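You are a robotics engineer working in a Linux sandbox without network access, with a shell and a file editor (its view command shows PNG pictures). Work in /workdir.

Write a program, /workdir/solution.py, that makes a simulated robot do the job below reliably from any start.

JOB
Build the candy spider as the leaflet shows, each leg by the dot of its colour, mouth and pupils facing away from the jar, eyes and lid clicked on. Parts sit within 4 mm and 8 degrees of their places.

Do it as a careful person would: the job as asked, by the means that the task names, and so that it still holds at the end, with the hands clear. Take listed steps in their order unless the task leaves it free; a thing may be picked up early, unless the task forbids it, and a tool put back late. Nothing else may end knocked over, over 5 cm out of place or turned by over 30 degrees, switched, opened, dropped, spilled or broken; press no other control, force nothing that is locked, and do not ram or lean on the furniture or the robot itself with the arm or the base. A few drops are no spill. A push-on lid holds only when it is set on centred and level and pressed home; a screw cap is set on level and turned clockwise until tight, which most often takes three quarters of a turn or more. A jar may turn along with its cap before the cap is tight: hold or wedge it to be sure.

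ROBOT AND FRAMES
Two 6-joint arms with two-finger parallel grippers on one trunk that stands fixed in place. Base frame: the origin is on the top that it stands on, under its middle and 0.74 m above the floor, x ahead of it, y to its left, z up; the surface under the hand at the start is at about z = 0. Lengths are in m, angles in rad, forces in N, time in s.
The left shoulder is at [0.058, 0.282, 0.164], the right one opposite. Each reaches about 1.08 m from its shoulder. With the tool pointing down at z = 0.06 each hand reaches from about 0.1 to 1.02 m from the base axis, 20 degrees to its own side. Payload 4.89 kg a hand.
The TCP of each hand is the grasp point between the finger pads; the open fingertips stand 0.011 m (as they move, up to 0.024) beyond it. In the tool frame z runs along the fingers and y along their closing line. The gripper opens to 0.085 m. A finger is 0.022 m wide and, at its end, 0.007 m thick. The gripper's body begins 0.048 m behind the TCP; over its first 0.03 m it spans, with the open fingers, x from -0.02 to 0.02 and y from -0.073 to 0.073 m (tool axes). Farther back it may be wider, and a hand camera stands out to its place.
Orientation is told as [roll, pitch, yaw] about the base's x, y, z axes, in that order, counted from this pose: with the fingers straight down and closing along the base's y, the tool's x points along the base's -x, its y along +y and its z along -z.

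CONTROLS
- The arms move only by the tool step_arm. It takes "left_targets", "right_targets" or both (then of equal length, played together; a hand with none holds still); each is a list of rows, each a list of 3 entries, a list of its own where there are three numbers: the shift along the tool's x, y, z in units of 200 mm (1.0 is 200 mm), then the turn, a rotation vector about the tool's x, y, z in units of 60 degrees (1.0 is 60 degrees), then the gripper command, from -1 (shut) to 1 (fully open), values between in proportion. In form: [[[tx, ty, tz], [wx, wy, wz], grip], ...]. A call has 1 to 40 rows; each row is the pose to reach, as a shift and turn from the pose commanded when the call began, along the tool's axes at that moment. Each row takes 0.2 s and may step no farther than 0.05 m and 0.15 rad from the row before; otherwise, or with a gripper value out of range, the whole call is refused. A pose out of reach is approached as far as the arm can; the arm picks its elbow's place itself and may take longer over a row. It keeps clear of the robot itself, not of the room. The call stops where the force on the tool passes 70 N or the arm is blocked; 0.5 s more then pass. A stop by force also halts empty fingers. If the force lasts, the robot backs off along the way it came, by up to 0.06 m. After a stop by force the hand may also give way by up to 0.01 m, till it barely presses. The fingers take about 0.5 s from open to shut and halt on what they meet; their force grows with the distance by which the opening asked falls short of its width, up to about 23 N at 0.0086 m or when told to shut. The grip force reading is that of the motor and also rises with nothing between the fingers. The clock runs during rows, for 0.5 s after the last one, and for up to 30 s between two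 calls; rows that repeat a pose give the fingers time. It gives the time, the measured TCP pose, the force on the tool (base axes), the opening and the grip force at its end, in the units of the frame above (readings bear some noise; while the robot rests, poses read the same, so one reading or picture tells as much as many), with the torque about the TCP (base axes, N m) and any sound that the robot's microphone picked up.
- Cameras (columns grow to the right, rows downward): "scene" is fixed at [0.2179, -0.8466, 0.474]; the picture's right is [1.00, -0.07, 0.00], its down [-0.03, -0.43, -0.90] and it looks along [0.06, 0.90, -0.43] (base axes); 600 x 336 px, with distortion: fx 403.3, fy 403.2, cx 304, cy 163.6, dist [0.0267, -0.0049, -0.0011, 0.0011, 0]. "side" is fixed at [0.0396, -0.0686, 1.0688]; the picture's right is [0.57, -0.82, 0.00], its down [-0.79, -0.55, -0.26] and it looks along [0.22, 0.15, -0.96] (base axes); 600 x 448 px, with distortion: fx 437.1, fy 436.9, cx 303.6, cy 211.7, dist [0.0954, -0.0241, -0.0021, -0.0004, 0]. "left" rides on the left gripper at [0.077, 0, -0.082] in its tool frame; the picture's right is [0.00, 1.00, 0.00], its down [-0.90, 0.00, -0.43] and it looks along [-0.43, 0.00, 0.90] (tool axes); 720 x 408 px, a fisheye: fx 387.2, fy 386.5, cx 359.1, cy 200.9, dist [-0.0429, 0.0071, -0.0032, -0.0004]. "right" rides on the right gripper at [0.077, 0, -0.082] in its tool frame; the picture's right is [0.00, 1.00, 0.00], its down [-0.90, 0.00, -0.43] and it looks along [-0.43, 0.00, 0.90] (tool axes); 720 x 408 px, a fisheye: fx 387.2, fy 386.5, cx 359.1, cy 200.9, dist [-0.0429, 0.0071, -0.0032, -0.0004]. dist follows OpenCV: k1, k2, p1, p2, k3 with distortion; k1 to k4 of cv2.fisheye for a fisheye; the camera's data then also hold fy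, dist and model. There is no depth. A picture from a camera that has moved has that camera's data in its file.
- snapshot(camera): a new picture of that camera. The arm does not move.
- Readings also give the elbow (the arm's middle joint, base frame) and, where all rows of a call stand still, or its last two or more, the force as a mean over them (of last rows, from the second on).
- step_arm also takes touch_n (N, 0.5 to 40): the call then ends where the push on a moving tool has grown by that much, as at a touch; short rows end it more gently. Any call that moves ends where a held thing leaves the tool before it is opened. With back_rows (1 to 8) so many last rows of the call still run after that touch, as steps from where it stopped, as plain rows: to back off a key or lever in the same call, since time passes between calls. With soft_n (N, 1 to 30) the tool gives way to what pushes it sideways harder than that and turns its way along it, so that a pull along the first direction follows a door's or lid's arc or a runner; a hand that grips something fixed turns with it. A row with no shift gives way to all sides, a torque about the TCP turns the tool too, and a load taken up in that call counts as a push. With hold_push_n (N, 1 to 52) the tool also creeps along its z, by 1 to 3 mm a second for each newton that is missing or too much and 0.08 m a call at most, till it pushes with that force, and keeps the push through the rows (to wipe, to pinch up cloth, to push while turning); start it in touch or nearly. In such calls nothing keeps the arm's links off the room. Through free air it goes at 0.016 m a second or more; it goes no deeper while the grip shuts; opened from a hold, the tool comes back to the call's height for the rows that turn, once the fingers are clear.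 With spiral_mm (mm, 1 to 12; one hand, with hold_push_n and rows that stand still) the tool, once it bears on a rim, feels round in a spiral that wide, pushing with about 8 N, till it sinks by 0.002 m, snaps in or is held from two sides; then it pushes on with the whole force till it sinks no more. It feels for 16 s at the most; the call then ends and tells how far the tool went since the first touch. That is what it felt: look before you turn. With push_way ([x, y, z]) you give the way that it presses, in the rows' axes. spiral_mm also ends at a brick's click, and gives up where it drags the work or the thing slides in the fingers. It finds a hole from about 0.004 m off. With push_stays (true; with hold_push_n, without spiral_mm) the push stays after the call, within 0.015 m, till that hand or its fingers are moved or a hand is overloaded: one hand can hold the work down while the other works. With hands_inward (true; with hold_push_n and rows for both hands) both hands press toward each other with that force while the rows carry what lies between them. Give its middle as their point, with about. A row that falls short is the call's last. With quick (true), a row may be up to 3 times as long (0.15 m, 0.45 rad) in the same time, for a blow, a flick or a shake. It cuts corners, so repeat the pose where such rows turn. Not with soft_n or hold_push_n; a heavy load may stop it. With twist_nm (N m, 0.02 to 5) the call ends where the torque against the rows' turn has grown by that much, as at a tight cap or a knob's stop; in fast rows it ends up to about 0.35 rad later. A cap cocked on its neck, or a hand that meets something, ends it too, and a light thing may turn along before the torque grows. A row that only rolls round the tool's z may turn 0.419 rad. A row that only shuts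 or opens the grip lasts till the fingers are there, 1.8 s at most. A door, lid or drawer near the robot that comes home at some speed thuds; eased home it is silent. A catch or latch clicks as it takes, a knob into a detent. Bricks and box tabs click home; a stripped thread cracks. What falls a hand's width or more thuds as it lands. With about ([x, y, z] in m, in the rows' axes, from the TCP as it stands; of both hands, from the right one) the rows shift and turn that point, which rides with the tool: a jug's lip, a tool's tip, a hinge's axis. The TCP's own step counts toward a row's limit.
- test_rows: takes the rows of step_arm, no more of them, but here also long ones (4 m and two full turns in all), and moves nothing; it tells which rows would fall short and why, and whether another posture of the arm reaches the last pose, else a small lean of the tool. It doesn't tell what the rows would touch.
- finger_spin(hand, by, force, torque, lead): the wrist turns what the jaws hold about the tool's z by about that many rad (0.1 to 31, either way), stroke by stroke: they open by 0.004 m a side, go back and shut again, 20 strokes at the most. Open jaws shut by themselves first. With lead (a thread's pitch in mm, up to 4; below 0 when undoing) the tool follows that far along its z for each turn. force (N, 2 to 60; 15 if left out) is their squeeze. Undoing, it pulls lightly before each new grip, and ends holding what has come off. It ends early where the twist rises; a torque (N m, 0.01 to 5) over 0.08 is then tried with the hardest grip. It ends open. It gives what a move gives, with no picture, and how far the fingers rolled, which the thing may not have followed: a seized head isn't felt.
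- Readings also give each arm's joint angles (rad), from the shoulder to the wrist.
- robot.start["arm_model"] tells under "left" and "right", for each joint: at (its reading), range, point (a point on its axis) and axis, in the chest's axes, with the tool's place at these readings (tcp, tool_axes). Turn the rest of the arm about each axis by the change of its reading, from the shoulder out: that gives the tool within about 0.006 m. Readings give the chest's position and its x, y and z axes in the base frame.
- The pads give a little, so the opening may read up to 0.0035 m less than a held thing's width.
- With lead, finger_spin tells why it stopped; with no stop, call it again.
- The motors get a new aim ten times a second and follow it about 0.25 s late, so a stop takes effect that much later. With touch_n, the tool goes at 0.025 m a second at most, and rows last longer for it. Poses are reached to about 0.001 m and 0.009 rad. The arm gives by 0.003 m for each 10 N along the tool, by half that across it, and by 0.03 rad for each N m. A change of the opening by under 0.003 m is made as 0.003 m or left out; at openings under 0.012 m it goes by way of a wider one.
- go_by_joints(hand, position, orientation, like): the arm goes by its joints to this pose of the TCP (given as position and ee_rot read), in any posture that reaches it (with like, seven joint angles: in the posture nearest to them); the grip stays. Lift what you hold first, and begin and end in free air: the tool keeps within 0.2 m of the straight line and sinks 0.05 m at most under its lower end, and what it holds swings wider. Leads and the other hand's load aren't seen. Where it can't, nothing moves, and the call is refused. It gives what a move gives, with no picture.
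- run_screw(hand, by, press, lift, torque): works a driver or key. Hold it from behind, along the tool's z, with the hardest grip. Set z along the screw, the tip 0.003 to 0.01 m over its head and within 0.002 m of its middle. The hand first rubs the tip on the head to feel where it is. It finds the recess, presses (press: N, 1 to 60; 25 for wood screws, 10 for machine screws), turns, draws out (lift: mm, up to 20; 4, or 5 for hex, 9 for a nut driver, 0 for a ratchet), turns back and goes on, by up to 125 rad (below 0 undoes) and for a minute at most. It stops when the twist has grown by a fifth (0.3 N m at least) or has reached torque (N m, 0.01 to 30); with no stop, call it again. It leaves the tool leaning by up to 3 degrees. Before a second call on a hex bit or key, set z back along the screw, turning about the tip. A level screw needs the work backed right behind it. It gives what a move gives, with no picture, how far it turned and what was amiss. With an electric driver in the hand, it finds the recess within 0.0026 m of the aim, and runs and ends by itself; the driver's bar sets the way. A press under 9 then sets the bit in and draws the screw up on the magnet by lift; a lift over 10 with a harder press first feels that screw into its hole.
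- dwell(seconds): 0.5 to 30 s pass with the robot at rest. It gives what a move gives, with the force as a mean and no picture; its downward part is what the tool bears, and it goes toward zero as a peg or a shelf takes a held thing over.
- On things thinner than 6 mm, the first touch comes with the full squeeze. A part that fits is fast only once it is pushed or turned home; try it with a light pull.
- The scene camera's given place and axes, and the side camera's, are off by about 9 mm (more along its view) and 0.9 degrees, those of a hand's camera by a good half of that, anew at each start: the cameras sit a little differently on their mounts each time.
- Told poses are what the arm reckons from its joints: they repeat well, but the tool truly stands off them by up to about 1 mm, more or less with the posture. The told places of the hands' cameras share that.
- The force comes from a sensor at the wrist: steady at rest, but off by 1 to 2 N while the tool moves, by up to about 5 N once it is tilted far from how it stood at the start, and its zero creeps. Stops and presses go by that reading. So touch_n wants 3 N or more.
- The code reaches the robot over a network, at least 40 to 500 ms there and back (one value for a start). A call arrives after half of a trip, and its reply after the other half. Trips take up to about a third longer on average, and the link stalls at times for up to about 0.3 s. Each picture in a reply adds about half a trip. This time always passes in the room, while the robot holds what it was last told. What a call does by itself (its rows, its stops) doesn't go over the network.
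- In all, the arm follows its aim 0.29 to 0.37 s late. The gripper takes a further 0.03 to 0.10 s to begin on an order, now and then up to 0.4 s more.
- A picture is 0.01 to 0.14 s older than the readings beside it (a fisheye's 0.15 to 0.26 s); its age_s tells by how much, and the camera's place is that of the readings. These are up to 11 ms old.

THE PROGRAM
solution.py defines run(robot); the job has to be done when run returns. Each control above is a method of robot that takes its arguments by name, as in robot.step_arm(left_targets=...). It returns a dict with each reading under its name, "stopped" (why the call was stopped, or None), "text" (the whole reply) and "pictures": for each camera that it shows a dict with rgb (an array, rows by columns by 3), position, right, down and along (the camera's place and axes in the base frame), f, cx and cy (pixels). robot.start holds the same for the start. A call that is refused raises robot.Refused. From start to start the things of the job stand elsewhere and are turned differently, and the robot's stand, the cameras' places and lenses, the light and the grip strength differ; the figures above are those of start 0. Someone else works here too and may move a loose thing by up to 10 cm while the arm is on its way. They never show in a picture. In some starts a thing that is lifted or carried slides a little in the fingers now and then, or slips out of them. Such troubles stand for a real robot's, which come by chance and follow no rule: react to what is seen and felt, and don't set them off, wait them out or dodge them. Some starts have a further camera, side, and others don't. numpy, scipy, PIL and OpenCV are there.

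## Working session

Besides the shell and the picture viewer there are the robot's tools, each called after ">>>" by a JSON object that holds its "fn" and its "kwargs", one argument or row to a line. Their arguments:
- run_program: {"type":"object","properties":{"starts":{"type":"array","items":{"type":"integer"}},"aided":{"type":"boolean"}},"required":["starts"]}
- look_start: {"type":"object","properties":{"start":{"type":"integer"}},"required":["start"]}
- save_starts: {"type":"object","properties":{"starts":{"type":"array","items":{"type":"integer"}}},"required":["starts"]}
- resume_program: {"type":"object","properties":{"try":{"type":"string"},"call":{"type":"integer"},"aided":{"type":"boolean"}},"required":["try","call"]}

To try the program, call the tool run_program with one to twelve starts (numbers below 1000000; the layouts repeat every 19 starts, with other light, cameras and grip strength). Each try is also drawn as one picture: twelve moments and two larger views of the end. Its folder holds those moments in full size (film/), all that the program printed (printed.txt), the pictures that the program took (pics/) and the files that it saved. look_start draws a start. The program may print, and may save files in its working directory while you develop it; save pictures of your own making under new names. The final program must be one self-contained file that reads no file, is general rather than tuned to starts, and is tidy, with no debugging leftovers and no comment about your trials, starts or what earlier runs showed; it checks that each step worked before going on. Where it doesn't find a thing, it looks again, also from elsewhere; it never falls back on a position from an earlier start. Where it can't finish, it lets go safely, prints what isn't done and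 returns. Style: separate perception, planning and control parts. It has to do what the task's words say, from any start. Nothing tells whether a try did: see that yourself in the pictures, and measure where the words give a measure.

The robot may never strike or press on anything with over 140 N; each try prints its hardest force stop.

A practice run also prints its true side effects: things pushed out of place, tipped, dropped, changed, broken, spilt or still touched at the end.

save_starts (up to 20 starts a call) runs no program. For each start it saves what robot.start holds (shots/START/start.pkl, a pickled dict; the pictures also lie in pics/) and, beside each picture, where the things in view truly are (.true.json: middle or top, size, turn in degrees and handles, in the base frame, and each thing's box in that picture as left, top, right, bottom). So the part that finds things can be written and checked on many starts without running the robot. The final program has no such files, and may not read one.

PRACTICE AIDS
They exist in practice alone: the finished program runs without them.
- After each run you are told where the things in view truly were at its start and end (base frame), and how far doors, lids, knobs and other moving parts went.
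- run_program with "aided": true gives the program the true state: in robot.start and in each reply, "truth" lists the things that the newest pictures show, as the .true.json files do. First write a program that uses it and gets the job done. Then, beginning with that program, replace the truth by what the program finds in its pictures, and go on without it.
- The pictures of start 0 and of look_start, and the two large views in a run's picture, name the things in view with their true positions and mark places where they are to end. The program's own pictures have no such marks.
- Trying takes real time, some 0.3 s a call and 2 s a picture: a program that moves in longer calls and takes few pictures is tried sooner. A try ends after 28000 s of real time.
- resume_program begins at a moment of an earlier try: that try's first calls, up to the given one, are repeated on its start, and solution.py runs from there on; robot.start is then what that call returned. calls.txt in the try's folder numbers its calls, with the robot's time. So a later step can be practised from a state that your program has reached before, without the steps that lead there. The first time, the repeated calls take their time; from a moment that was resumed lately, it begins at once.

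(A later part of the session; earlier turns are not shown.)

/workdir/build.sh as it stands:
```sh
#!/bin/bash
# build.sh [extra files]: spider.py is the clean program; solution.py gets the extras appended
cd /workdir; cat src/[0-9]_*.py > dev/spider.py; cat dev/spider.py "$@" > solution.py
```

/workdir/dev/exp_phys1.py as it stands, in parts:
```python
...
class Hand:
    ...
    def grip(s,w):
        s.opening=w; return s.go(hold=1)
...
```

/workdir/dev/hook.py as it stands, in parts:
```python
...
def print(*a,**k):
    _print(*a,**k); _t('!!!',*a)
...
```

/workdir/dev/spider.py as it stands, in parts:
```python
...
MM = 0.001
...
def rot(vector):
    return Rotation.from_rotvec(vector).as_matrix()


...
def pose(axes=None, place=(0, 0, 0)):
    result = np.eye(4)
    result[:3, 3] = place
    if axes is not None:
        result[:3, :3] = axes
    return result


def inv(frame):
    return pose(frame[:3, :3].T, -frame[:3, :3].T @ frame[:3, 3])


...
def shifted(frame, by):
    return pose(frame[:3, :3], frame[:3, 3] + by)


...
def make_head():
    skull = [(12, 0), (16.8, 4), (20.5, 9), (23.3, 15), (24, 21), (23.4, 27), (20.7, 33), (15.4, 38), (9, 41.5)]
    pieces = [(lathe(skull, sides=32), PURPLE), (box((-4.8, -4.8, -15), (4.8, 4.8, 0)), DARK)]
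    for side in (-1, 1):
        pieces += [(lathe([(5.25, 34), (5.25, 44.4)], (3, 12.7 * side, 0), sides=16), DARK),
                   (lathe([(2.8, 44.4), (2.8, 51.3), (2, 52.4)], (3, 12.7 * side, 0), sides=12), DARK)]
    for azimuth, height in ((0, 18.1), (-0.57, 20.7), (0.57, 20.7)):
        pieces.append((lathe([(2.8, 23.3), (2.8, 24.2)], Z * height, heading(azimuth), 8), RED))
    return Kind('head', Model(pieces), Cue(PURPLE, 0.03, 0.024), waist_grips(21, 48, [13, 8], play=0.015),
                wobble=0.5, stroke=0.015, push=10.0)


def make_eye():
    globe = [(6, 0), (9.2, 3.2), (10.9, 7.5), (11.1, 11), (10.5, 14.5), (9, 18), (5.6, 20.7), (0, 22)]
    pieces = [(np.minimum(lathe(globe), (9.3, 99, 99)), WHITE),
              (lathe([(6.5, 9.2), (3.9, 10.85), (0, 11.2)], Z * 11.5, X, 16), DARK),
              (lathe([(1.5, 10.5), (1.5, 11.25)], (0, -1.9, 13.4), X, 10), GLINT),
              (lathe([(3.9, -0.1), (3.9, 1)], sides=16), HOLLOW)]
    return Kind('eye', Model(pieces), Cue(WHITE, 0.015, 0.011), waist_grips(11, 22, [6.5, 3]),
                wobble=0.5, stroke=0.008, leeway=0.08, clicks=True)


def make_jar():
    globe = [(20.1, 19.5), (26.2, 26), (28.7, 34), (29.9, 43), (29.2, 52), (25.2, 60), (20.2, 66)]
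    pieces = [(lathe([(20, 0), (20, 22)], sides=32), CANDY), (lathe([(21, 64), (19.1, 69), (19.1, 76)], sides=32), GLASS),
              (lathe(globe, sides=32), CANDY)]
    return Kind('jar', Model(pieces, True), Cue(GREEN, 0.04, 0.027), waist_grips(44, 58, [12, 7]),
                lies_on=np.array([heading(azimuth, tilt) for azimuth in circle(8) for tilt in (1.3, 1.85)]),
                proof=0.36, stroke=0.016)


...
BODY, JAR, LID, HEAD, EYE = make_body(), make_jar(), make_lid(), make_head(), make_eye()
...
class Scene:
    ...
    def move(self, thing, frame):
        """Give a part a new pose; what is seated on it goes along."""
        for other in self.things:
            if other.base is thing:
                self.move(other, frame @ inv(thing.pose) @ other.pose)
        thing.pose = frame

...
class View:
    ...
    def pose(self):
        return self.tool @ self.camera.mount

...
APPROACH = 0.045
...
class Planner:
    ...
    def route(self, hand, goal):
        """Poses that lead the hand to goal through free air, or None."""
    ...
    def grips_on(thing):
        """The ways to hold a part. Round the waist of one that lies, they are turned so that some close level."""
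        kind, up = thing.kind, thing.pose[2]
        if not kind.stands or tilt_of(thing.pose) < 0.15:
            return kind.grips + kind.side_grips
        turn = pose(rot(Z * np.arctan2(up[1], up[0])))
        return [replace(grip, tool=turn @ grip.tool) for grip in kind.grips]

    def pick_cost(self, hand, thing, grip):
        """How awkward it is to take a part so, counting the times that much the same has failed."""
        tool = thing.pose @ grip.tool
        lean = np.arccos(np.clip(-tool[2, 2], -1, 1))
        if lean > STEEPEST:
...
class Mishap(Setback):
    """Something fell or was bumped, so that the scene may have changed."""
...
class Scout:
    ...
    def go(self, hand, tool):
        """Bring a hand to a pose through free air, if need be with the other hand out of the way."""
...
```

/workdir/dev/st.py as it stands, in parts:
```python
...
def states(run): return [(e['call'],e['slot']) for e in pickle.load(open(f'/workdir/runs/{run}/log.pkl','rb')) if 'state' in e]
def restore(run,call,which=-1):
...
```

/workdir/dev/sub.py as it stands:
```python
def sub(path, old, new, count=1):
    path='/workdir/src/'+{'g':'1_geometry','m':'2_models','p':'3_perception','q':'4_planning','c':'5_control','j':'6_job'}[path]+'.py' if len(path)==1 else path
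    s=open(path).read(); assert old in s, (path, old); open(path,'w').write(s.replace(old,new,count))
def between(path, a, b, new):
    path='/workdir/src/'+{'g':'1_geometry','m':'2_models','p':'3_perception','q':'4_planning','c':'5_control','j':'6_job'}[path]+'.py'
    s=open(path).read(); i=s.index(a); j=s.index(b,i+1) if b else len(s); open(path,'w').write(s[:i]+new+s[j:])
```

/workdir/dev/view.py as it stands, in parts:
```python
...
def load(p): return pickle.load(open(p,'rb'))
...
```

```bash
cd /workdir && cat src/5_*; sed -n 315,337p src/3_*
```

```text
# ----------------------------------------------------------------------------------------------
# Control
# ----------------------------------------------------------------------------------------------


class Setback(Exception):
    """A step didn't go as planned; it may be tried again."""


class Mishap(Setback):
    """Something fell or was bumped, so that the scene may have changed."""


class OutOfReach(Setback):
    """The arm fell short of its aim."""


class Missing(Setback):
    """A search didn't turn up the part."""


class BodyLost(Setback):
    """The body isn't where it was last seen."""


@dataclass(eq=False)
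class Load:
    """A held part, its grip, and its pose in the tool frame as last measured."""
    thing: Thing
    grip: Grip
    hold: np.ndarray


class Hand:
    """One arm with its gripper and camera. tool is the pose as read, aim the pose as commanded."""

    def __init__(self, robot, side):
        self.robot, self.side = robot, side
        self.camera, self.other, self.load, self.dropped = Camera(), None, None, None
        self.clicks = 0
        self.read(robot.start)
        self.aim, self.opening = self.tool, min(self.width, OPEN)

    def read(self, reply):
        axes = Rotation.from_euler('xyz', reply[self.side + '_ee_rot']).as_matrix() @ DOWN
        self.tool = pose(axes, reply[self.side + '_position'])
        self.width = max(reply[self.side + '_grip_width'], 0.0)
        if self.load:
            self.load.thing.pose = self.tool @ self.load.hold
            if self.width < self.load.grip.width / 2:
                self.dropped, self.load = self.load.thing, None

    def reckon(self, goal, stopped):
        """Keep track of the commanded pose, which each reading tells only to about 0.5 mm."""
        if stopped:
            along = unit((goal - self.aim)[:3, 3])
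            goal = shifted(goal, along * (along @ (self.tool - goal)[:3, 3]))
        miss = untwist(inv(goal) @ self.tool)
        if norm(miss[:3]) < 2 * MM and norm(miss[3:]) < 0.014:
            miss *= np.repeat([0.25, 0.2 * (gap(self.aim, goal)[1] > 0.05)], 3)
        self.aim = goal @ twist(miss)

    def send(self, poses, **options):
        """One call of step_arm; true if it ended early."""
        steps = [untwist(inv(self.aim) @ tool) for tool in poses]
        grip = float(2 * self.opening / OPEN - 1)
        rows = [[(step[:3] / 0.2).tolist(), (step[3:] / (np.pi / 3)).tolist(), grip] for step in steps]
        loads = [hand for hand in (self, self.other) if hand.load]
        reply = self.robot.step_arm(**{self.side + '_targets': rows}, **options)
        self.read(reply)
        self.other.read(reply)
        self.reckon(poses[-1], reply['stopped'] is not None)
        self.clicks += any('snap' in line or 'click' in line for line in reply['text'].splitlines() if 'heard' in line)
        for hand in loads:
            if not hand.load:
                raise Mishap(f'the {hand.dropped.kind.name} left the fingers')
        if 'out of reach' in reply['text']:
            raise OutOfReach(f'the {self.side} hand fell short of its aim')
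        return reply['stopped'] is not None

    def follow(self, poses, stride=0.045, **options):
        """Move through poses; true if a touch ended the move."""
        poses = list(poses)
        while poses:
            rows, last = [], self.aim
            while poses and len(rows) < 39 and gap(self.aim, last)[1] < 2.7:
                step = untwist(inv(last) @ poses[0])
                count = int(max(norm(step[:3]) / stride, norm(step[3:]) / 0.135)) + 1
                last = poses.pop(0) if count == 1 else last @ twist(step / count)
                rows.append(last)
            if self.send(rows + rows[-1:], **options):
                if 'touch_n' not in options:
                    raise Mishap(f'the {self.side} hand was stopped on its way')
                return True
        return False

    def shift(self, by, stride=0.008, **options):
        return self.follow([shifted(self.aim, by)], stride, **options)

    def set_opening(self, opening):
        if abs(opening - self.opening) > MM:
            self.opening = opening
            self.send([self.aim] * 2)

    def back_off(self):
        self.shift(-APPROACH * self.aim[:3, 2], 0.012)

    def grasp(self, thing, grip):
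        """From the approach pose, close the fingers on a part."""
        tool, opening = thing.pose @ grip.tool, self.opening
        if self.follow([shifted(tool, -0.8 * APPROACH * tool[:3, 2]), tool], 0.005, touch_n=5):
            if gap(self.tool, tool)[0] > 2.5 * MM:
                self.back_off()
                raise Setback(f'the fingers met something on their way to the {thing.kind.name}')
            grip = replace(grip, tool=inv(thing.pose) @ self.aim)
        self.set_opening(0.0)
        if abs(self.width - grip.width) > 4 * MM:
            self.set_opening(opening)
            self.back_off()
            raise Setback(f'the fingers did not close on the {thing.kind.name}')
        self.load = Load(thing, grip, inv(grip.tool))

    def line_up(self, frame):
        """Bring the held part to a nearby pose, with most care for the end that leads into the seat."""
        thing, tool = self.load.thing, frame @ inv(self.load.hold)
        if gap(self.tool, tool)[1] > 0.012:
            self.follow([tool], 0.008)
        tip = thing.kind.model.outline[:, 2].min() * Z
        place = self.tool[:3, 3] + apply(frame, tip) - apply(thing.pose, tip)
        self.follow([pose(self.aim[:3, :3], place)], 0.008)

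    def lower(self, height, push):
        """Lower the held part's origin to a height, or till it takes a force of push."""
        self.shift(Z * (height - self.load.thing.pose[2, 3]), 2 * MM, touch_n=push)

    def release(self):
        self.load = None
        self.set_opening(min(self.width + RELEASE, OPEN))
        self.back_off()

    def drag(self, frame):
        """Slide the held part over the board to a pose, and let go."""
        tool, self.load = frame @ inv(self.load.hold), None
        self.follow([tool], 0.004, touch_n=20)
        self.release()

    def press(self, top, force):
        """Press down with the shut fingers on what lies beneath them at the height top."""
        start = self.aim
        self.shift(Z * (top + fingertip(0.0) + 3 * MM - start[2, 3]), 0.005, touch_n=5)
        self.shift(-0.018 * Z, 1.5 * MM, touch_n=force)
        self.follow([start], 0.008)

    def look(self):
        picture = self.robot.snapshot(camera=self.side)['pictures'][self.side]
        grippers = [(gripper_model(round(hand.width / MM), hand is self), hand.tool) for hand in (self, self.other)]
        return View(picture, self.camera, self.tool, grippers)


    """Random poses in which a part might rest on the floor, with its middle near place."""
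    downs = [-Z] if upright else kind.lies_on
    axes = np.array([rot(swing(down, -Z)) for down in downs])
    heights = floor - (axes[:, 2] @ kind.model.outline.T).min(1)
    chosen = random.integers(len(axes), size=count)
    poses = np.tile(np.eye(4), (count, 1, 1))
    poses[:, :3, :3] = rot(random.uniform(0, 2 * np.pi, (count, 1)) * Z) @ axes[chosen]
    poses[:, :3, 3] = place + random.uniform(-spread, spread, (count, 3)) - poses[:, :3, :3] @ kind.model.middle
    poses[:, 2, 3] = heights[chosen]
    return poses


def climb(score, poses, keep, shift, turn):
    """The best few distinct ones of the poses, each moved uphill on the score; the best first."""
    model, random, best = score.model, np.random.default_rng(0), []
    landmarks = model.middle + model.radius * np.array([Z, -Z] if model.round else [Z, -Z, X, -X])
    for candidate in poses[np.argsort(-score(poses))[:300]]:
        if len(best) < keep and all(norm(apply(candidate, landmarks) - apply(other, landmarks)).max() > 0.5 * model.radius
                                    for other in best):
            best.append(candidate)
    best, rows = np.array(best), np.arange(len(best))
    for scale in 0.75 ** np.arange(8):
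        tries = jostled(np.repeat(best, 30, axis=0), model.middle, shift * scale, turn * scale, random)
```

```bash
cd /workdir && cat src/6_*
```

```text
# ----------------------------------------------------------------------------------------------
# The job
# ----------------------------------------------------------------------------------------------

ATTEMPTS = 10
NUDGES = np.array([(0, 0), (1.5, 0), (-1.5, 0), (0, 1.3), (0, -1.3), (3, 0), (-3, 0), (1.5, 1.3), (-1.5, -1.3)]) * MM


class Scout:
    """Moves the hands about, and keeps the scene up to date from their pictures."""

    def __init__(self, scene, planner, hands):
        self.scene, self.planner, self.hands = scene, planner, hands
        self.body = Thing(BODY, np.eye(4))

    def go(self, hand, tool):
        """Bring a hand to a pose through free air, if need be with the other hand out of the way."""
        path = self.planner.route(hand, tool)
        if path is None and not hand.other.load and self.park(hand.other):
            path = self.planner.route(hand, tool)
        if path is None:
            raise Setback(f'no free way for the {hand.side} hand')
        hand.follow(path)

    def park(self, hand, insist=True):
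        """Take a hand to its side of the table, if need be after the other one; true if it has moved."""
        parking = self.planner.parking(hand)
        if gap(hand.tool, parking)[0] < 0.01:
            return False
        path = self.planner.route(hand, parking)
        if path is None and insist and not hand.other.load and self.park(hand.other, insist=False):
            path = self.planner.route(hand, parking)
        if path:
            hand.follow(path)
        return bool(path)

    def pictures(self, hand, poses, count=99):
        """Views from the first count of the poses that the hand can get to."""
        views = []
        for tool in poses:
            path = self.planner.route(hand, tool)
            if path is None:
                continue
            try:
                hand.follow(path)
            except OutOfReach:
                continue
            hand.set_opening(OPEN)
            views.append(hand.look())
            if len(views) == count:
                break
        return views

    def overview(self, attempt):
        views = []
        for hand in self.hands:
            if not hand.load:
                if not hand.other.load:
                    self.park(hand.other)
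                views += self.pictures(hand, self.planner.overview_poses(hand, attempt))
        return views

    def find_body(self):
        """Look the table over till the body is found; gives the views taken."""
        views = []
        for attempt in range(3):
            views += self.overview(attempt)
            if self.hands[0].camera.balance is None:
                balance_colours(views)
            fits = [locate(BODY, place, 0.04, nearest(views, place, 1), [], [BOARD_TOP], upright=True)
                    for place in sightings(BODY.cue, views, [])[:3]]
            if fits and max(fit.support for fit in fits) > 0.75 * BODY.proof:
                self.scene.move(self.body, max(fits, key=lambda fit: fit.support).pose)
                return views
        raise BodyLost('the body is not to be seen')

    def note_board(self, views):
        """Begin the scene anew, with the body, the board and the legs."""
        self.scene.board, legs = locate_board(self.body.pose, views)
        self.scene.things = [self.body] + legs

    def first_look(self):
        """Find the body, calibrate the cameras on it, and note the other parts; gives the dots' colours."""
        views = self.find_body()
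        self.note_board(views)
        for hand in self.hands[::-1]:
            self.park(hand.other)
            close = self.pictures(hand, self.planner.calibration_poses(hand, self.body.pose[:3, 3]))
            found = calibrate(hand.camera, close, self.body.pose)
            if found is None:
                raise BodyLost(f"the {hand.side} camera doesn't show the body's dots where they were")
            self.body.pose = found
        self.note_board(views)
        for kind in (JAR, LID, HEAD, EYE, EYE):
            self.scene.things += itertools.islice(self.candidates(kind, views), 1)
        return dot_colours(self.body.pose, close)

    def candidates(self, kind, views):
        """Yield parts of a kind that the views seem to show, apart from those known."""
        solids = self.scene.solids()
        for place in sightings(kind.cue, views, solids)[:5]:
            fit = locate(kind, place, kind.cue.spread, nearest(views, place, 3), solids, [self.scene.floor(place)])
            if fit.support > 0.75 * kind.proof:
                yield Thing(kind, fit.pose)

    def close_views(self, thing, count, liking=None):
        """Views of a part from several sides, by the hand on its side where that can get there."""
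        views = []
        for hand in sorted(self.hands, key=lambda hand: -SIDES[hand.side] * thing.middle[1]):
            if len(views) < count and not hand.load:
                if not hand.other.load:
                    self.park(hand.other)
                poses = self.planner.viewpoints(hand, thing, 0.125 + 1.1 * thing.kind.model.radius, liking)
                views += self.pictures(hand, poses, count - len(views))
        return views

    def survey(self, thing):
        """Measure a loose part's pose from close by, following it if it has moved a little; false if it isn't there."""
        kind = thing.kind
        for _ in range(3):
            expected, solids = thing.middle, self.scene.solids([thing])
            views = self.close_views(thing, 4 if kind is EYE else 3)
            if not views:
                return False
            raised = tilt_of(thing.pose) < 0.5 and thing.pose[2, 3] > 0.024
            fit = locate(kind, expected, 0.008, views, solids, self.scene.floors(expected), thing.pose if raised else None)
            for place in [place for place in sightings(kind.cue, views, solids) if norm(place - expected) < 0.14][:2]:
                if norm((apply(fit.pose, kind.model.middle) - place)[:2]) > kind.cue.spread or fit.support < 1.2 * kind.proof:
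                    other = locate(kind, place, kind.cue.spread, views, solids, self.scene.floors(place))
                    fit = max(fit, other, key=lambda fit: fit.merit)
            thing.pose = fit.pose
            if fit.support < 0.75 * kind.proof or norm(thing.middle - expected) < 0.03:
                break
        thing.sure = fit.support > kind.proof
        return thing.sure

    def search(self, kind):
        """Look the table over for one more part of a kind; gives it, or None."""
        for attempt in range(3):
            for thing in self.candidates(kind, self.overview(attempt)):
                self.scene.things.append(thing)
                if self.survey(thing):
                    return thing
                self.scene.forget(thing)
        return None

    def find(self, kind, near):
        """A loose part of a kind, well measured: a known one, those that lie first, or else one that a search turns up."""
        known = [thing for thing in self.scene.things if thing.kind is kind and thing.base is None and thing.balks < 3]
        for thing in sorted(known, key=lambda thing: (tilt_of(thing.pose) < 0.5, norm(thing.middle - near))):
            if thing.sure or self.survey(thing):
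                return thing
            self.scene.forget(thing)
        thing = self.search(kind)
        if thing is None:
            raise Missing(f'no {kind.name} is to be found')
        return thing

    def follow_up(self, thing):
        """Find where a part has fallen."""
        place, lying = thing.middle * (1, 1, 0) + Z * thing.kind.cue.height, rot(X * np.pi / 2)
        thing.pose = pose(lying, place - lying @ thing.kind.model.middle)
        if not self.survey(thing):
            self.scene.forget(thing)
            self.search(thing.kind)

    def confirm(self, hand, thing):
        """Check from the approach pose that a part is still there; a leg's place is corrected too."""
        fit = fit_edges(thing.kind.model, thing.pose, [hand.look()], self.scene.solids([thing]), level_slack(2 * MM, 0.005))
        if fit.support < 0.7 * thing.kind.proof or gap(fit.pose, thing.pose)[0] > 4 * MM:
            raise (BodyLost if thing is self.body else Setback)(f'the {thing.kind.name} is no longer where it was')
        if not thing.kind.stands:
            thing.pose = fit.pose

    def track(self, views, slot):
        """Measure the body in views of the spider, and the head too if the slot sits on that."""
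        fit = register(views, self.body.pose, self.scene.solids([self.body]))
        if fit.support < BODY.proof:
            raise BodyLost('the body is no longer where it was')
        self.scene.move(self.body, fit.pose)
        if slot.base.kind is HEAD:
            head = slot.base.thing
            fit = refit_seated(HEAD, slot.base.pose, views, self.scene.solids([head]))
            if fit.support > 0.75 * HEAD.proof:
                self.scene.move(head, fit.pose)

    def measure_hold(self, hand, views):
        """Find how the held part lies in the fingers."""
        load, thing = hand.load, hand.load.thing
        fit = refit_held(thing.kind, load.grip, hand.tool, views, self.scene.solids([thing]))
        if fit.support < 0.6 * thing.kind.proof:
            raise Setback(f"the {thing.kind.name} doesn't lie in the fingers as it should")
        thing.pose, load.hold = fit.pose, inv(hand.tool) @ fit.pose
        distance, angle = gap(load.hold, inv(load.grip.tool))
        if distance > 6 * MM or angle > 0.12:
            load.grip = replace(load.grip, tool=inv(load.hold), play=0.03)


def misfit(thing, frame):
    """Distance and angle by which a part is off a pose; a round part may have any turn."""
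    distance = norm(thing.middle - apply(frame, thing.kind.model.middle))
    return distance, tilt_of(inv(frame) @ thing.pose) if thing.kind.model.round else gap(thing.pose, frame)[1]


class Builder:
    """Fills the spider's slots one by one, and checks each."""

    def __init__(self, robot):
        self.hands = left, right = [Hand(robot, side) for side in SIDES]
        left.other, right.other = right, left
        self.scene = Scene()
        self.planner = Planner(self.scene, self.hands)
        self.scout = Scout(self.scene, self.planner, self.hands)
        self.slots, self.setback = [], None

    def build(self):
        for _ in range(3):
            try:
                self.slots = leaflet_steps(self.scout.body, self.scout.first_look())
                break
            except Setback as setback:
                print(f'first look: {setback}')
        for slot in self.slots:
            if slot.base.thing:
                self.persist(slot)
        self.finish()

    def persist(self, slot):
        """Try for a slot till it is filled, or there is no more hope."""
        for _ in range(ATTEMPTS):
            try:
                self.recover()
                self.fill(slot)
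            except Setback as setback:
                print(f'{slot.name}: {setback}')
                self.setback = setback
            if slot.thing or isinstance(self.setback, Missing):
                return

    def fill(self, slot):
        """Put a part into a slot, or else lay one so that it can go there next time."""
        if slot.kind is JAR or not slot.kind.stands:
            self.centre_body()
        thing = self.scout.find(slot.kind, slot.pose[:3, 3])
        move = self.planner.to_seat(thing, slot)
        if move:
            self.pick(move, thing)
        else:
            lift, move = self.planner.handover(thing, slot)
            if move is None:
                self.lay_anew(thing)
                return
            self.pick(lift, thing)
            self.hand_over(lift, move, thing)
        clicks = sum(hand.clicks for hand in self.hands)
        seat = inv(slot.base.thing.pose) @ move.goal
        self.insert(move.hand, slot, seat)
        upright = levelled(move.hand.tool @ pose(DOWN))[:3, :3] @ DOWN
        self.inspect(move.hand, slot, thing)
        if slot.kind.clicks:
            self.click_on(move.hand, thing, upright, clicks)
        slot.thing, thing.base, thing.pose = thing, slot.base.thing, slot.pose

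    def lay_anew(self, thing):
        move = self.planner.to_rest(thing)
        if move is None:
            thing.sure, thing.balks = False, thing.balks + 1
            raise Setback(f'there is no way to take the {thing.kind.name}')
        self.pick(move, thing)
        self.put_down(move)

    def centre_body(self):
        """Slide the body back between the stands if it has been moved, so that the legs have room."""
        body, home = self.scout.body, shifted(self.scene.board, BODY_TOP * Z)
        move = self.planner.choose(body, [home], 0.3, home[:3, 3]) if gap(body.pose, home)[0] > 0.02 else None
        if move:
            self.take(move, body)
            move.hand.drag(home)
            self.scene.move(body, home)
            self.scout.find_body()

    def take(self, move, thing):
        thing.sure = False
        hand, tool = move.hand, thing.pose @ move.grip.tool
        self.planner.failed.append((hand, tool))
        self.scout.park(hand.other)
        self.scout.go(hand, shifted(tool, -APPROACH * tool[:3, 2]))
        hand.set_opening(move.opening)
        self.scout.confirm(hand, thing)
        hand.grasp(thing, move.grip)

    def pick(self, move, thing):
        self.take(move, thing)
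        move.hand.shift(Z * (thing.kind.stroke + 0.012))
        self.planner.failed.pop()

    def hand_over(self, lift, move, thing):
        giver, taker = lift.hand, move.hand
        self.scout.go(giver, lift.goal @ inv(giver.load.hold))
        taker.set_opening(move.opening)
        for _ in range(2):
            tool = thing.pose @ move.grip.tool
            self.scout.go(taker, shifted(tool, -APPROACH * tool[:3, 2]))
            self.scout.measure_hold(giver, [taker.look(), giver.look()])
        taker.grasp(thing, move.grip)
        giver.release()
        self.scout.park(giver)

    def put_down(self, move):
        """Set the held part on the board, by touch."""
        hand, thing = move.hand, move.hand.load.thing
        self.scout.go(hand, shifted(move.goal, 0.02 * Z) @ inv(hand.load.hold))
        hand.lower(move.goal[2, 3] - SET_DOWN - 0.004, 3.5)
        hand.release()
        if not thing.kind.stands and tilt_of(move.goal) < 1.3:
            hand.dropped = thing

    def insert(self, hand, slot, seat):
        """Carry the held part to its seat, line it up by sight, lower it by touch and let go."""
        thing, base = hand.load.thing, slot.base.thing
        self.scout.go(hand, shifted(self.planner.hover(slot.kind, base.pose @ seat), 4 * MM * Z) @ inv(hand.load.hold))
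        self.scout.pictures(hand.other, self.planner.observer_poses(hand), 1)
        for nudge in NUDGES:
            self.align(hand, slot, shifted(seat, base.pose[:3, :3].T @ (hand.tool[:3, :2] @ nudge * (X + Y))))
            hand.lower((base.pose @ seat)[2, 3] - 0.5 * MM, slot.kind.push)
            self.measure(hand, slot)
            distance, angle = misfit(thing, base.pose @ seat)
            if (thing.pose - base.pose @ seat)[2, 3] < 3 * MM + 1.5 * MM * slot.kind.clicks and distance < 6 * MM and angle < 0.12:
                hand.release()
                return
            hand.shift(Z * (self.planner.hover(slot.kind, base.pose @ seat) - thing.pose)[2, 3])
        raise Setback("the part doesn't go in")

    def align(self, hand, slot, seat):
        """Bring the held part to just above its seat."""
        thing = hand.load.thing
        for _ in range(4):
            self.measure(hand, slot)
            goal = slot.base.thing.pose @ seat
            hover = self.planner.hover(slot.kind, goal)
            distance, angle = norm((thing.pose - hover)[:2, 3]), misfit(thing, hover)[1]
            if distance > 0.008 or angle > 0.1:
                if not self.planner.can_handle(hand, thing, Grip(inv(hand.load.hold), 0), goal, hand.width + RELEASE, 0):
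                    raise Setback('the part has slid too far in the fingers')
                self.scout.go(hand, hover @ inv(hand.load.hold))
            hand.line_up(hover)
            if distance < 2 * MM and angle < 0.035:
                return

    def measure(self, hand, slot):
        views = [hand.look(), hand.other.look()]
        self.scout.track(views, slot)
        self.scout.measure_hold(hand, views)

    def inspect(self, hand, slot, thing):
        """Check that a part sits in its slot; an eye is seen from the front, for its pupil."""
        if slot.kind is EYE:
            views = self.scout.close_views(thing, 3, lambda way: 1.4 * way @ (slot.pose[:3, 0] + Z))
        else:
            views = [hand.look(), hand.other.look()]
        self.scout.track(views, slot)
        solids = self.scene.solids([thing])
        if slot.kind is EYE:
            fit = locate(EYE, thing.middle, 3 * MM, views, solids, [slot.pose[2, 3]], upright=True)
        else:
            fit = refit_seated(slot.kind, slot.pose, views, solids)
        thing.pose = fit.pose
        distance, angle = misfit(thing, slot.pose)
        if fit.support < 0.7 * slot.kind.proof or distance > 3.5 * MM or angle > slot.kind.leeway:
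            raise Setback("the part doesn't sit in its place")

    def click_on(self, hand, thing, axes, clicks):
        """Press a seated part home with the fingertips; clicks is how many had been heard before it was set on."""
        top = apply(thing.pose, thing.kind.model.outline[:, 2].max() * Z)
        self.scout.park(hand.other)
        self.scout.go(hand, pose(axes, top + Z * (fingertip(0.0) + 0.025)))
        hand.set_opening(0.0)
        for force in (24, 36):
            hand.press(top[2], force)
            if sum(hand.clicks for hand in self.hands) > clicks:
                return
        raise Setback("the part doesn't click")

    def recover(self):
        """After a setback: get the hands clear, put down what they hold, and find what has moved."""
        setback, self.setback = self.setback, None
        for hand in self.hands:
            if isinstance(setback, Mishap) and hand.tool[2, 3] < 0.2 and not hand.load:
                hand.shift(0.03 * Z, touch_n=15)
        for hand in self.hands:
            if hand.load:
                if not hand.other.load:
                    self.scout.park(hand.other)
                hand.shift(0.03 * Z, touch_n=15)
        if isinstance(setback, BodyLost):
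            self.scout.find_body()
        for hand in self.hands:
            if hand.load:
                self.let_go(hand)
        for hand in self.hands:
            if hand.dropped:
                thing, hand.dropped = hand.dropped, None
                self.scout.follow_up(thing)

    def let_go(self, hand):
        """Put the held part down: in a free spot, or else on whatever is beneath it."""
        thing, move = hand.load.thing, self.planner.to_rest(hand.load.thing, hand)
        if move and self.planner.route(hand, shifted(move.goal, 0.02 * Z) @ inv(hand.load.hold)):
            self.put_down(move)
        else:
            hand.lower(thing.pose[2, 3] - thing.lowest, 3.5)
            hand.release()
            hand.dropped = thing

    def finish(self):
        """Leave the hands empty and clear, and tell what isn't done."""
        for hand in self.hands:
            try:
                if hand.load:
                    hand.shift(0.03 * Z, touch_n=15)
                    self.let_go(hand)
                self.scout.park(hand)
            except Setback as setback:
                print(f'{hand.side} hand: {setback}')
        undone = [slot.name for slot in self.slots if slot.thing is None]
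        if undone or not self.slots:
            print(f"Not done: {', '.join(undone) or 'the whole spider'}.")


def run(robot):
    Builder(robot).build()
```

```bash
cd /workdir && cat dev/supp.py; python dev/supp.py; cat dev/st.py; cat dev/hook.py; cat dev/drops.py
```

```text
import glob,re,sys,numpy as np,collections
D=collections.defaultdict(list)
for f in glob.glob('/workdir/runs/02[2-9]*/trace.txt')+glob.glob('/workdir/runs/03*/trace.txt'):
    first=True
    for l in open(f):
        if l.startswith('== '): first=False
        m=re.match(r'  (locate|confirm|refit) ([a-z ]+) \[([\d, ]+)\].* s(\d\.\d+).*ERR \[([^\]]*)\]',l)
        if m:
            e=np.linalg.norm(np.array(m[5].split(),float)); v=[int(x) for x in m[3].split(',')]
            fn=m[1]+('-far' if m[1]=='locate' and v!=sorted(v) or first else '')
            D[m[2].split()[-1],fn,e<6].append(float(m[4]))
for k in sorted(D):
    a=np.sort(D[k]); print(k,len(a),'low',a[:5],'med',np.median(a),'high',a[-5:])
('body', 'confirm', np.True_) 2 low [0.9  0.92] med 0.91 high [0.9  0.92]
('body', 'locate', np.True_) 2 low [0.87 0.9 ] med 0.885 high [0.87 0.9 ]
('body', 'locate-far', np.False_) 18 low [0.05 0.05 0.08 0.11 0.12] med 0.72 high [0.81 0.84 0.85 0.87 0.87]
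('body', 'locate-far', np.True_) 22 low [0.67 0.71 0.76 0.76 0.77] med 0.845 high [0.86 0.87 0.87 0.88 0.91]
('eye', 'confirm', np.True_) 66 low [0.47 0.54 0.6  0.61 0.61] med 0.66 high [0.7  0.71 0.71 0.73 0.75]
('eye', 'locate', np.False_) 144 low [0.   0.   0.   0.   0.09] med 0.25 high [0.45 0.47 0.47 0.5  0.52]
('eye', 'locate', np.True_) 131 low [0.24 0.43 0.54 0.57 0.6 ] med 0.7 high [0.75 0.76 0.76 0.79 0.81]
('eye', 'locate-far', np.False_) 32 low [0.22 0.25 0.25 0.25 0.26] med 0.31 high [0.36 0.38 0.41 0.42 0.43]
('eye', 'locate-far', np.True_) 56 low [0.52 0.54 0.56 0.57 0.58] med 0.64 high [0.71 0.72 0.74 0.75 0.78]
('eye', 'refit', np.True_) 110 low [0.52 0.53 0.54 0.55 0.56] med 0.61 high [0.67 0.68 0.69 0.69 0.7 ]
('head', 'confirm', np.True_) 44 low [0.33 0.48 0.48 0.48 0.49] med 0.65 high [0.71 0.72 0.72 0.72 0.73]
('head', 'locate', np.False_) 2 low [0.03 0.03] med 0.03 high [0.03 0.03]
('head', 'locate', np.True_) 52 low [0.38 0.4  0.41 0.44 0.44] med 0.62 high [0.68 0.68 0.71 0.71 0.73]
('head', 'locate-far', np.True_) 29 low [0.32 0.4  0.47 0.49 0.5 ] med 0.66 high [0.75 0.75 0.75 0.76 0.76]
('head', 'refit', np.True_) 253 low [0.36 0.37 0.38 0.38 0.38] med 0.56 high [0.73 0.74 0.74 0.75 0.75]
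('jar', 'confirm', np.True_) 36 low [0.2  0.27 0.4  0.4  0.41] med 0.52 high [0.57 0.57 0.58 0.59 0.6 ]
('jar', 'locate', np.False_) 11 low [0.17 0.19 0.21 0.23 0.26] med 0.26 high [0.27 0.28 0.33 0.37 0.39]
('jar', 'locate', np.True_) 50 low [0.34 0.36 0.36 0.36 0.36] med 0.46 high [0.55 0.55 0.56 0.56 0.56]
('jar', 'locate-far', np.False_) 10 low [0.36 0.39 0.4  0.4  0.42] med 0.425 high [0.43 0.43 0.44 0.46 0.47]
('jar', 'locate-far', np.True_) 18 low [0.37 0.43 0.44 0.46 0.46] med 0.495 high [0.56 0.62 0.64 0.68 0.7 ]
('jar', 'refit', np.True_) 85 low [0.36 0.37 0.38 0.39 0.39] med 0.48 high [0.59 0.59 0.6  0.6  0.62]
('leg', 'confirm', np.True_) 230 low [0.5  0.54 0.55 0.55 0.56] med 0.71 high [0.77 0.77 0.78 0.78 0.78]
('leg', 'locate', np.False_) 9 low [0.06 0.09 0.11 0.11 0.16] med 0.16 high [0.16 0.2  0.2  0.23 0.31]
('leg', 'locate', np.True_) 22 low [0.43 0.44 0.61 0.62 0.63] med 0.66 high [0.69 0.7  0.72 0.72 0.73]
('leg', 'refit', np.True_) 696 low [0.43 0.45 0.47 0.47 0.48] med 0.6 high [0.72 0.72 0.73 0.74 0.74]
('lid', 'confirm', np.True_) 34 low [0.7  0.72 0.73 0.74 0.77] med 0.82 high [0.86 0.86 0.86 0.86 0.88]
('lid', 'locate', np.False_) 4 low [0.05 0.1  0.23 0.26] med 0.165 high [0.05 0.1  0.23 0.26]
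('lid', 'locate', np.True_) 40 low [0.31 0.31 0.56 0.57 0.61] med 0.845 high [0.89 0.9  0.9  0.91 0.91]
('lid', 'locate-far', np.True_) 28 low [0.69 0.71 0.73 0.74 0.74] med 0.835 high [0.89 0.89 0.89 0.89 0.9 ]
('lid', 'refit', np.True_) 78 low [0.42 0.43 0.44 0.46 0.48] med 0.67 high [0.84 0.84 0.84 0.86 0.88]
from data import *; import pickle,time
from t_plan import Stub
KN={k.name:k for k in [BODY]+PARTS}
def states(run): return [(e['call'],e['slot']) for e in pickle.load(open(f'/workdir/runs/{run}/log.pkl','rb')) if 'state' in e]
def restore(run,call,which=-1):
    S=[e['state'] for e in pickle.load(open(f'/workdir/runs/{run}/log.pkl','rb')) if e.get('call')==call][which]
    sc=Scene(); T=[Thing(KN[k],P,None,sure) for k,P,_,sure in S['things']]
    for t,(_,_,b,_) in zip(T,S['things']): t.base=None if b is None else T[b]
    sc.things=T; sc.board=S['board']
    L,R=Stub('left'),Stub('right'); L.other,R.other=R,L; P=Planner(sc,[L,R])
    for h,(cam,h.tool,h.aim,h.width,h.opening) in zip((L,R),S['hands']): h.camera.__dict__.update(cam)
    slots=leaflet_steps(T[0],S['colours'])
    for s,i in zip(slots,S['slots']): s.thing=None if i is None else T[i]
    return sc,P,slots
def mv(m): return f'{m.hand.side} cl {m.grip.tool[:3,1].round(2)} po {m.grip.tool[:3,2].round(2)} at {m.grip.tool[:3,3].round(3)} open {m.opening:.3f} goal {m.goal[:3,3].round(3)} tilt {np.degrees(tilt_of(m.goal)):.0f}' if m else 'None'


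# ---------------- development trace (not part of the program) ----------------
import pickle as _pk, time as _tm, traceback as _tb, os as _os, json as _js
np.set_printoptions(linewidth=200,suppress=True,precision=4)
_LOG=[]; _TR=open('trace.txt','w'); _N=[0,0]; _TRUTH={}; _CFG=globals().get('_CFG',{})
_NAMES={'spider body':BODY,'globe jar':JAR,'cobweb lid':LID,'spider head':HEAD,'googly eye':EYE,'short spider leg':LEGS[ORANGE],'long spider leg':LEGS[PURPLE]}
_KINDS={k.name:k for k in _NAMES.values()}
def _t(*a): _print(*a,file=_TR,flush=True)
_print=print
def print(*a,**k):
    _print(*a,**k); _t('!!!',*a)
class _Robot:
    def __init__(s,r): s.r=r; s.start=r.start; s.truth=None; s.last=r.start; s.seen=[]
    def snapshot(s,**k):
        r=s.r.snapshot(**k); _N[0]+=1; s.truth=r.get('truth'); s.pic=r['pictures'][k['camera']]; return r
    def step_arm(s,**k):
        side='left' if 'left_targets' in k else 'right'; rows=k[side+'_targets']
        r=s.last=s.r.step_arm(**k); _N[0]+=1
        extra=[l for l in r['text'].split('\n') if l.strip() and not l.startswith(('left_','right_','left joints','right joints','chest','time','stopped'))]
        _t(f'    #{_N[0]} {side[0]} n{len(rows)} t{r["time"]:.0f}',np.array(r[side+'_position']),'F',np.array(r[side+'_ft_force']),'w',r[side+'_grip_width'],{a:b for a,b in k.items() if 'targets' not in a} or '',(r['stopped'] or '')[:80],extra or '')
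        return r
    def __getattr__(s,n): return getattr(s.r,n)
_look=Hand.look
def _hlook(h):
    v=_look(h); pic=dict(h.robot.pic); pic['rgb']=cv2.imencode('.jpg',pic['rgb'],[1,97,cv2.IMWRITE_JPEG_SAMPLING_FACTOR,cv2.IMWRITE_JPEG_SAMPLING_FACTOR_444])[1]
    v.n=_N[0]; v.truth=h.robot.truth
    _LOG.append(dict(n=v.n,pic=pic,side=h.side,tool=h.tool,width=h.width,other=(h.other.tool,h.other.width),truth=v.truth,camera=dict(h.camera.__dict__)))
    return v
Hand.look=_hlook
def _key(m):
    for k in _NAMES.values():
        if k.model is m: return k.name
    return 'leaflet' if m is LEAFLET else STANDS.index(m)
def _err(kind,T,views):
    tr=[t for v in views for t in (v.truth or []) if _NAMES.get(t['name']) is kind]
    if not tr: return ''
    mid=apply(T,kind.model.middle); t=min(tr[::-1],key=lambda t:norm(np.array(t['centre'])-mid))
    yaw=np.degrees(np.arctan2(T[1,0],T[0,0]))-(t['yaw']+(90 if kind is BODY else 0 if 'leg' in kind.name else -90))
    return f'ERR {((mid-t["centre"])*1000).round(1)} '+('' if kind.model.round else f'yaw {(yaw+180)%360-180:.1f} ')+f'tilt {np.degrees(tilt_of(T)):.1f}/{t["tilt"]}'
def _rec(fn,views,solids,**k): _LOG.append(dict(fn=fn,views=[(v.n,v.tool) for v in views],solids=[(_key(m),T) for m,T in solids],**k))
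_locate=locate
def locate(kind,place,spread,views,solids,floors,hint=None,upright=False):
    t0=_tm.time(); f=_locate(kind,place,spread,views,solids,floors,hint,upright)
    _rec('locate',views,solids,kind=kind.name,place=place,spread=spread,floors=floors,hint=hint,out=f.pose,support=f.support)
    _t(f'  locate {kind.name} {[v.n for v in views]} at {apply(f.pose,kind.model.middle).round(4)} tilt {np.degrees(tilt_of(f.pose)):.0f} s{f.support:.2f} m{f.merit:.2f}',_err(kind,f.pose,views),f'{_tm.time()-t0:.1f}s'); return f
_refit=refit
def refit(kind,start,views,solids,*a):
    f=_refit(kind,start,views,solids,*a)
    _rec('refit',views,solids,kind=kind.name,start=start,out=f.pose,support=f.support,more=a,held=a[1][1]<0.5*MM)
    _t(f'  refit {kind.name} {[v.n for v in views]} d {(start[:3,:3].T@(apply(f.pose,kind.model.middle)-apply(start,kind.model.middle))*1000).round(1)} r {np.degrees(rotvec(start[:3,:3].T@f.pose[:3,:3])).round(1)} s{f.support:.2f}',_err(kind,f.pose,views)); return f
_register=register
def register(views,body,solids):
    _rec('register',views,solids,start=body); before=[v.tool for v in views]; f=_register(views,body,solids)
    _t(f'  register d {((f.pose-body)[:2,3]*1000).round(1)} r {np.degrees(rotvec(f.pose[:3,:3]@body[:3,:3].T))[2]:.2f} s{f.support:.2f} others',*[((apply(v.tool@inv(b),body[:3,3])-body[:3,3])*1000).round(1)[:2] for v,b in zip(views[1:],before[1:])],_err(BODY,f.pose,views)); return f
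def _wrap(cls,name,show):
    fn=getattr(cls,name)
    def w(s,*a,**k):
        t0=_tm.time(); r=fn(s,*a,**k); _t(show(s,r,*a),f'{_tm.time()-t0:.1f}s'); return r
    setattr(cls,name,w)
def _mv(m): return f'{m.hand.side} cl {m.grip.tool[:3,1].round(2)} po {m.grip.tool[:3,2].round(2)} at {m.grip.tool[:3,3].round(3)} open {m.opening:.3f} goal {m.goal[:3,3].round(3)} tilt {np.degrees(tilt_of(m.goal)):.0f}' if m else 'None'
_wrap(Planner,'choose',lambda s,m,th,goals,*a:f'  choose {th.kind.name} of {len(goals)}: '+_mv(m))
_wrap(Planner,'handover',lambda s,m,*a:'  handover '+(' | '.join(map(_mv,m))))
_wrap(Hand,'lower',lambda s,r,h,*a:f'  lower short {(s.load.thing.pose[2,3]-h)*1000:.1f}')
_misfit=misfit
def misfit(thing,frame):
    r=_misfit(thing,frame); T=inv(frame)@thing.pose; tip=thing.kind.model.outline[:,2].min()*Z
    _t(f'  misfit {thing.kind.name} {r[0]*1000:.1f}mm {np.degrees(r[1]):.1f}deg tip {((apply(T,tip)-tip)*1000).round(1)} rot {np.degrees(rotvec(T[:3,:3])).round(1)}'); return r
_confirm=Scout.confirm
def _sconfirm(s,hand,thing):
    global fit_edges
    fe=fit_edges
    def spy(model,start,views,solids,*a):
        f=fe(model,start,views,solids,*a); _rec('confirm',views,solids,kind=thing.kind.name,start=start,out=f.pose,support=f.support)
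        _t(f'  confirm {thing.kind.name} {[v.n for v in views]} d {((f.pose-start)[:3,3]*1000).round(1)} s{f.support:.2f}',_err(thing.kind,f.pose,views)); return f
    fit_edges=spy
    try: return _confirm(s,hand,thing)
    finally: fit_edges=fe
Scout.confirm=_sconfirm
def _state(b):
    T=b.scene.things; ix=lambda t: None if t is None else T.index(t)
    return dict(things=[(t.kind.name,t.pose,ix(t.base),t.sure) for t in T],board=b.scene.board,slots=[ix(s.thing) for s in b.slots],colours=b._colours,
                hands=[(dict(h.camera.__dict__),h.tool,h.aim,h.width,h.opening) for h in b.hands],last={k:v for k,v in b.hands[0].robot.last.items() if k!='pictures'})
_fill=Builder.fill
def _bfill(s,slot):
    _t(f'== {slot.name} (call {_N[0]}, {_tm.time()-_T0:.0f}s)'); _LOG.append(dict(state=_state(s),call=_N[0],slot=slot.name))
    if _CFG.get('stop') and _CFG['stop'](s,slot): raise SystemExit
    return _fill(s,slot)
Builder.fill=_bfill
_first=Scout.first_look
def _sfirst(s):
    S=_CFG.get('state')
    if not S: c=_first(s)
    else:
        T=[Thing(_KINDS[k],P,None,sure) for k,P,_,sure in S['things']]
        for t,(_,_,b,_) in zip(T,S['things']): t.base=None if b is None else T[b]
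        s.body.pose=T[0].pose
        for t in T: t.base=s.body if t.base is T[0] else t.base
        s.scene.things[:]=[s.body]+T[1:]; s.scene.board=S['board']; c=S['colours']
        for h,(cam,h.tool,h.aim,h.width,h.opening) in zip(s.hands,S['hands']): h.camera.__dict__.update(cam)
    _B[0]._colours=c; return c
Scout.first_look=_sfirst
_steps=leaflet_steps
def leaflet_steps(body,colours):
    slots=_steps(body,colours); S=_CFG.get('state')
    for slot,i in zip(slots,S['slots'] if S else []): slot.thing=None if i is None else _B[0].scene.things[i]
    return slots
_persist=Builder.persist
def _bpersist(s,slot):
    if slot.thing is None and not (_CFG.get('skip') and _CFG['skip'](slot)): _persist(s,slot)
Builder.persist=_bpersist
_B=[None]; _T0=_tm.time()
def run(robot):
    R=_Robot(robot)
    if _CFG.get('resume'):
        path,call=_CFG['resume']; _N[0]=call
        _CFG['state']=[e['state'] for e in _pk.load(open(f'/workdir/runs/{path}/log.pkl','rb')) if e.get('call')==call][-1]; R.start=R.last=_CFG['state']['last']
    try: _B[0]=Builder(R); _B[0].build()
    except SystemExit: pass
    except Exception: _t(_tb.format_exc()); raise
    finally: _pk.dump(_LOG,open('log.pkl','wb')); _t('END',_N[0],f'{_tm.time()-_T0:.0f}s')
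# ---------------- development only: let parts fall, to test the recovery ----------------
_rng=np.random.default_rng(); _seen=set(); _P=_CFG.get('p',{})
_go=Scout.go
def _sgo(s,hand,tool):
    L=hand.load
    if L and id(L.thing) not in _seen and len(_DROPS)<_CFG.get('most',3):
        _seen.add(id(L.thing))
        if _rng.random()<_P.get(L.thing.kind.name.split()[-1],0):
            path=s.planner.route(hand,tool); d=_rng.uniform(0.02,0.09)
            k=next((i for i,p in enumerate(path or []) if norm((p-hand.tool)[:2,3])>d),None)
            if k is not None:
                _DROPS.append(1); hand.follow(path[:k+1]); _t(f'  INJECT drop {L.thing.kind.name} at',hand.tool[:3,3].round(3))
                hand.set_opening(min(hand.width+0.02,OPEN)); hand.set_opening(0.0)
    return _go(s,hand,tool)
_DROPS=[]
Scout.go=_sgo
```

```bash
cd /workdir && ./py - <<'EOF'
from sub import *
sub('m',"wobble=0.5, stroke=0.015, push=10.0)","wobble=0.5, proof=0.37, stroke=0.015, push=10.0)")
sub('m',"wobble=0.5, stroke=0.008, leeway=0.08, clicks=True)","wobble=0.5, proof=0.5, stroke=0.008, leeway=0.08, clicks=True)")
sub('m',"proof=0.36, stroke=0.016)","proof=0.32, stroke=0.016)")
sub('q','''        """The ways to hold a part. Round the waist of one that lies, they are turned so that some close level."""
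''','''        """The ways to hold a part.

        Round the waist of one that lies, they are turned so that some close level. An eye is a
        ball, so at a pinch it can be taken as if it stood.
        """
''')
sub('q','''        turn = pose(rot(Z * np.arctan2(up[1], up[0])))
        return [replace(grip, tool=turn @ grip.tool) for grip in kind.grips]
''','''        turn = pose(rot(Z * np.arctan2(up[1], up[0])))
        grips = [replace(grip, tool=turn @ grip.tool) for grip in kind.grips]
        if kind is EYE:
            standing = inv(thing.pose) @ pose(None, thing.middle - kind.model.middle)
            grips += [replace(grip, tool=standing @ grip.tool, cost=grip.cost + 5) for grip in kind.grips]
        return grips
''')
sub('c','''                raise Mishap(f'the {hand.dropped.kind.name} left the fingers')
''','''                raise Mishap(f'the {hand.dropped.kind.name} left the fingers')
            if hand.width < hand.load.grip.width - 6 * MM:
                hand.load.grip = replace(hand.load.grip, width=hand.width)
                raise Mishap(f'the {hand.load.thing.kind.name} slipped in the fingers')
''')
sub('j',"self.scout.go(hand, shifted(move.goal, 0.02 * Z) @ inv(hand.load.hold))","self.scout.go(hand, shifted(move.goal, APPROACH * Z) @ inv(hand.load.hold))")
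sub('j',"self.planner.route(hand, shifted(move.goal, 0.02 * Z) @ inv(hand.load.hold))","self.planner.route(hand, shifted(move.goal, APPROACH * Z) @ inv(hand.load.hold))")
EOF
./build.sh; ./py - <<'EOF'
from st import *
print(states('027_start118'))
sc,P,slots=restore('027_start118',510)
for t in sc.things:
    if t.kind is EYE: print(t.pose.round(3),t.sure,t.base)
EOF
grep -n "!!!" runs/027_start118/trace.txt runs/027_start114/trace.txt
```

```text
[(53, 'jar'), (88, 'lid'), (120, 'lid'), (130, 'lid'), (148, 'lid'), (168, 'lid'), (200, 'orange leg at -73 degrees'), (221, 'orange leg at -107 degrees'), (243, 'orange leg at 73 degrees'), (265, 'orange leg at 107 degrees'), (285, 'orange leg at 107 degrees'), (320, 'purple leg at 39 degrees'), (341, 'purple leg at -39 degrees'), (361, 'purple leg at 141 degrees'), (382, 'purple leg at -141 degrees'), (404, 'head'), (424, 'head'), (441, 'head'), (469, 'left eye'), (510, 'left eye'), (510, 'left eye'), (519, 'left eye'), (529, 'left eye'), (570, 'right eye')]
[[ 0.076  0.22  -0.972  0.517]
 [ 0.184 -0.962 -0.204  0.35 ]
 [-0.98  -0.163 -0.113  0.02 ]
 [ 0.     0.     0.     1.   ]] False None
[[ 0.355  0.529 -0.771  0.366]
 [ 0.047 -0.834 -0.55   0.305]
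 [-0.934  0.158 -0.321  0.02 ]
 [ 0.     0.     0.     1.   ]] False None
runs/027_start118/trace.txt:91:!!! lid: the lid left the fingers
runs/027_start118/trace.txt:296:!!! orange leg at 107 degrees: the orange leg left the fingers
runs/027_start118/trace.txt:544:!!! left eye: the eye left the fingers
runs/027_start118/trace.txt:567:!!! left eye: there is no way to take the eye
runs/027_start118/trace.txt:580:!!! left eye: there is no way to take the eye
runs/027_start118/trace.txt:595:!!! left eye: there is no way to take the eye
runs/027_start118/trace.txt:791:!!! right eye: no eye is to be found
runs/027_start118/trace.txt:793:!!! Not done: right eye.
runs/027_start114/trace.txt:118:!!! orange leg at -73 degrees: the orange leg left the fingers
runs/027_start114/trace.txt:437:!!! left eye: no free way for the left hand
runs/027_start114/trace.txt:461:!!! left eye: the eye left the fingers
```

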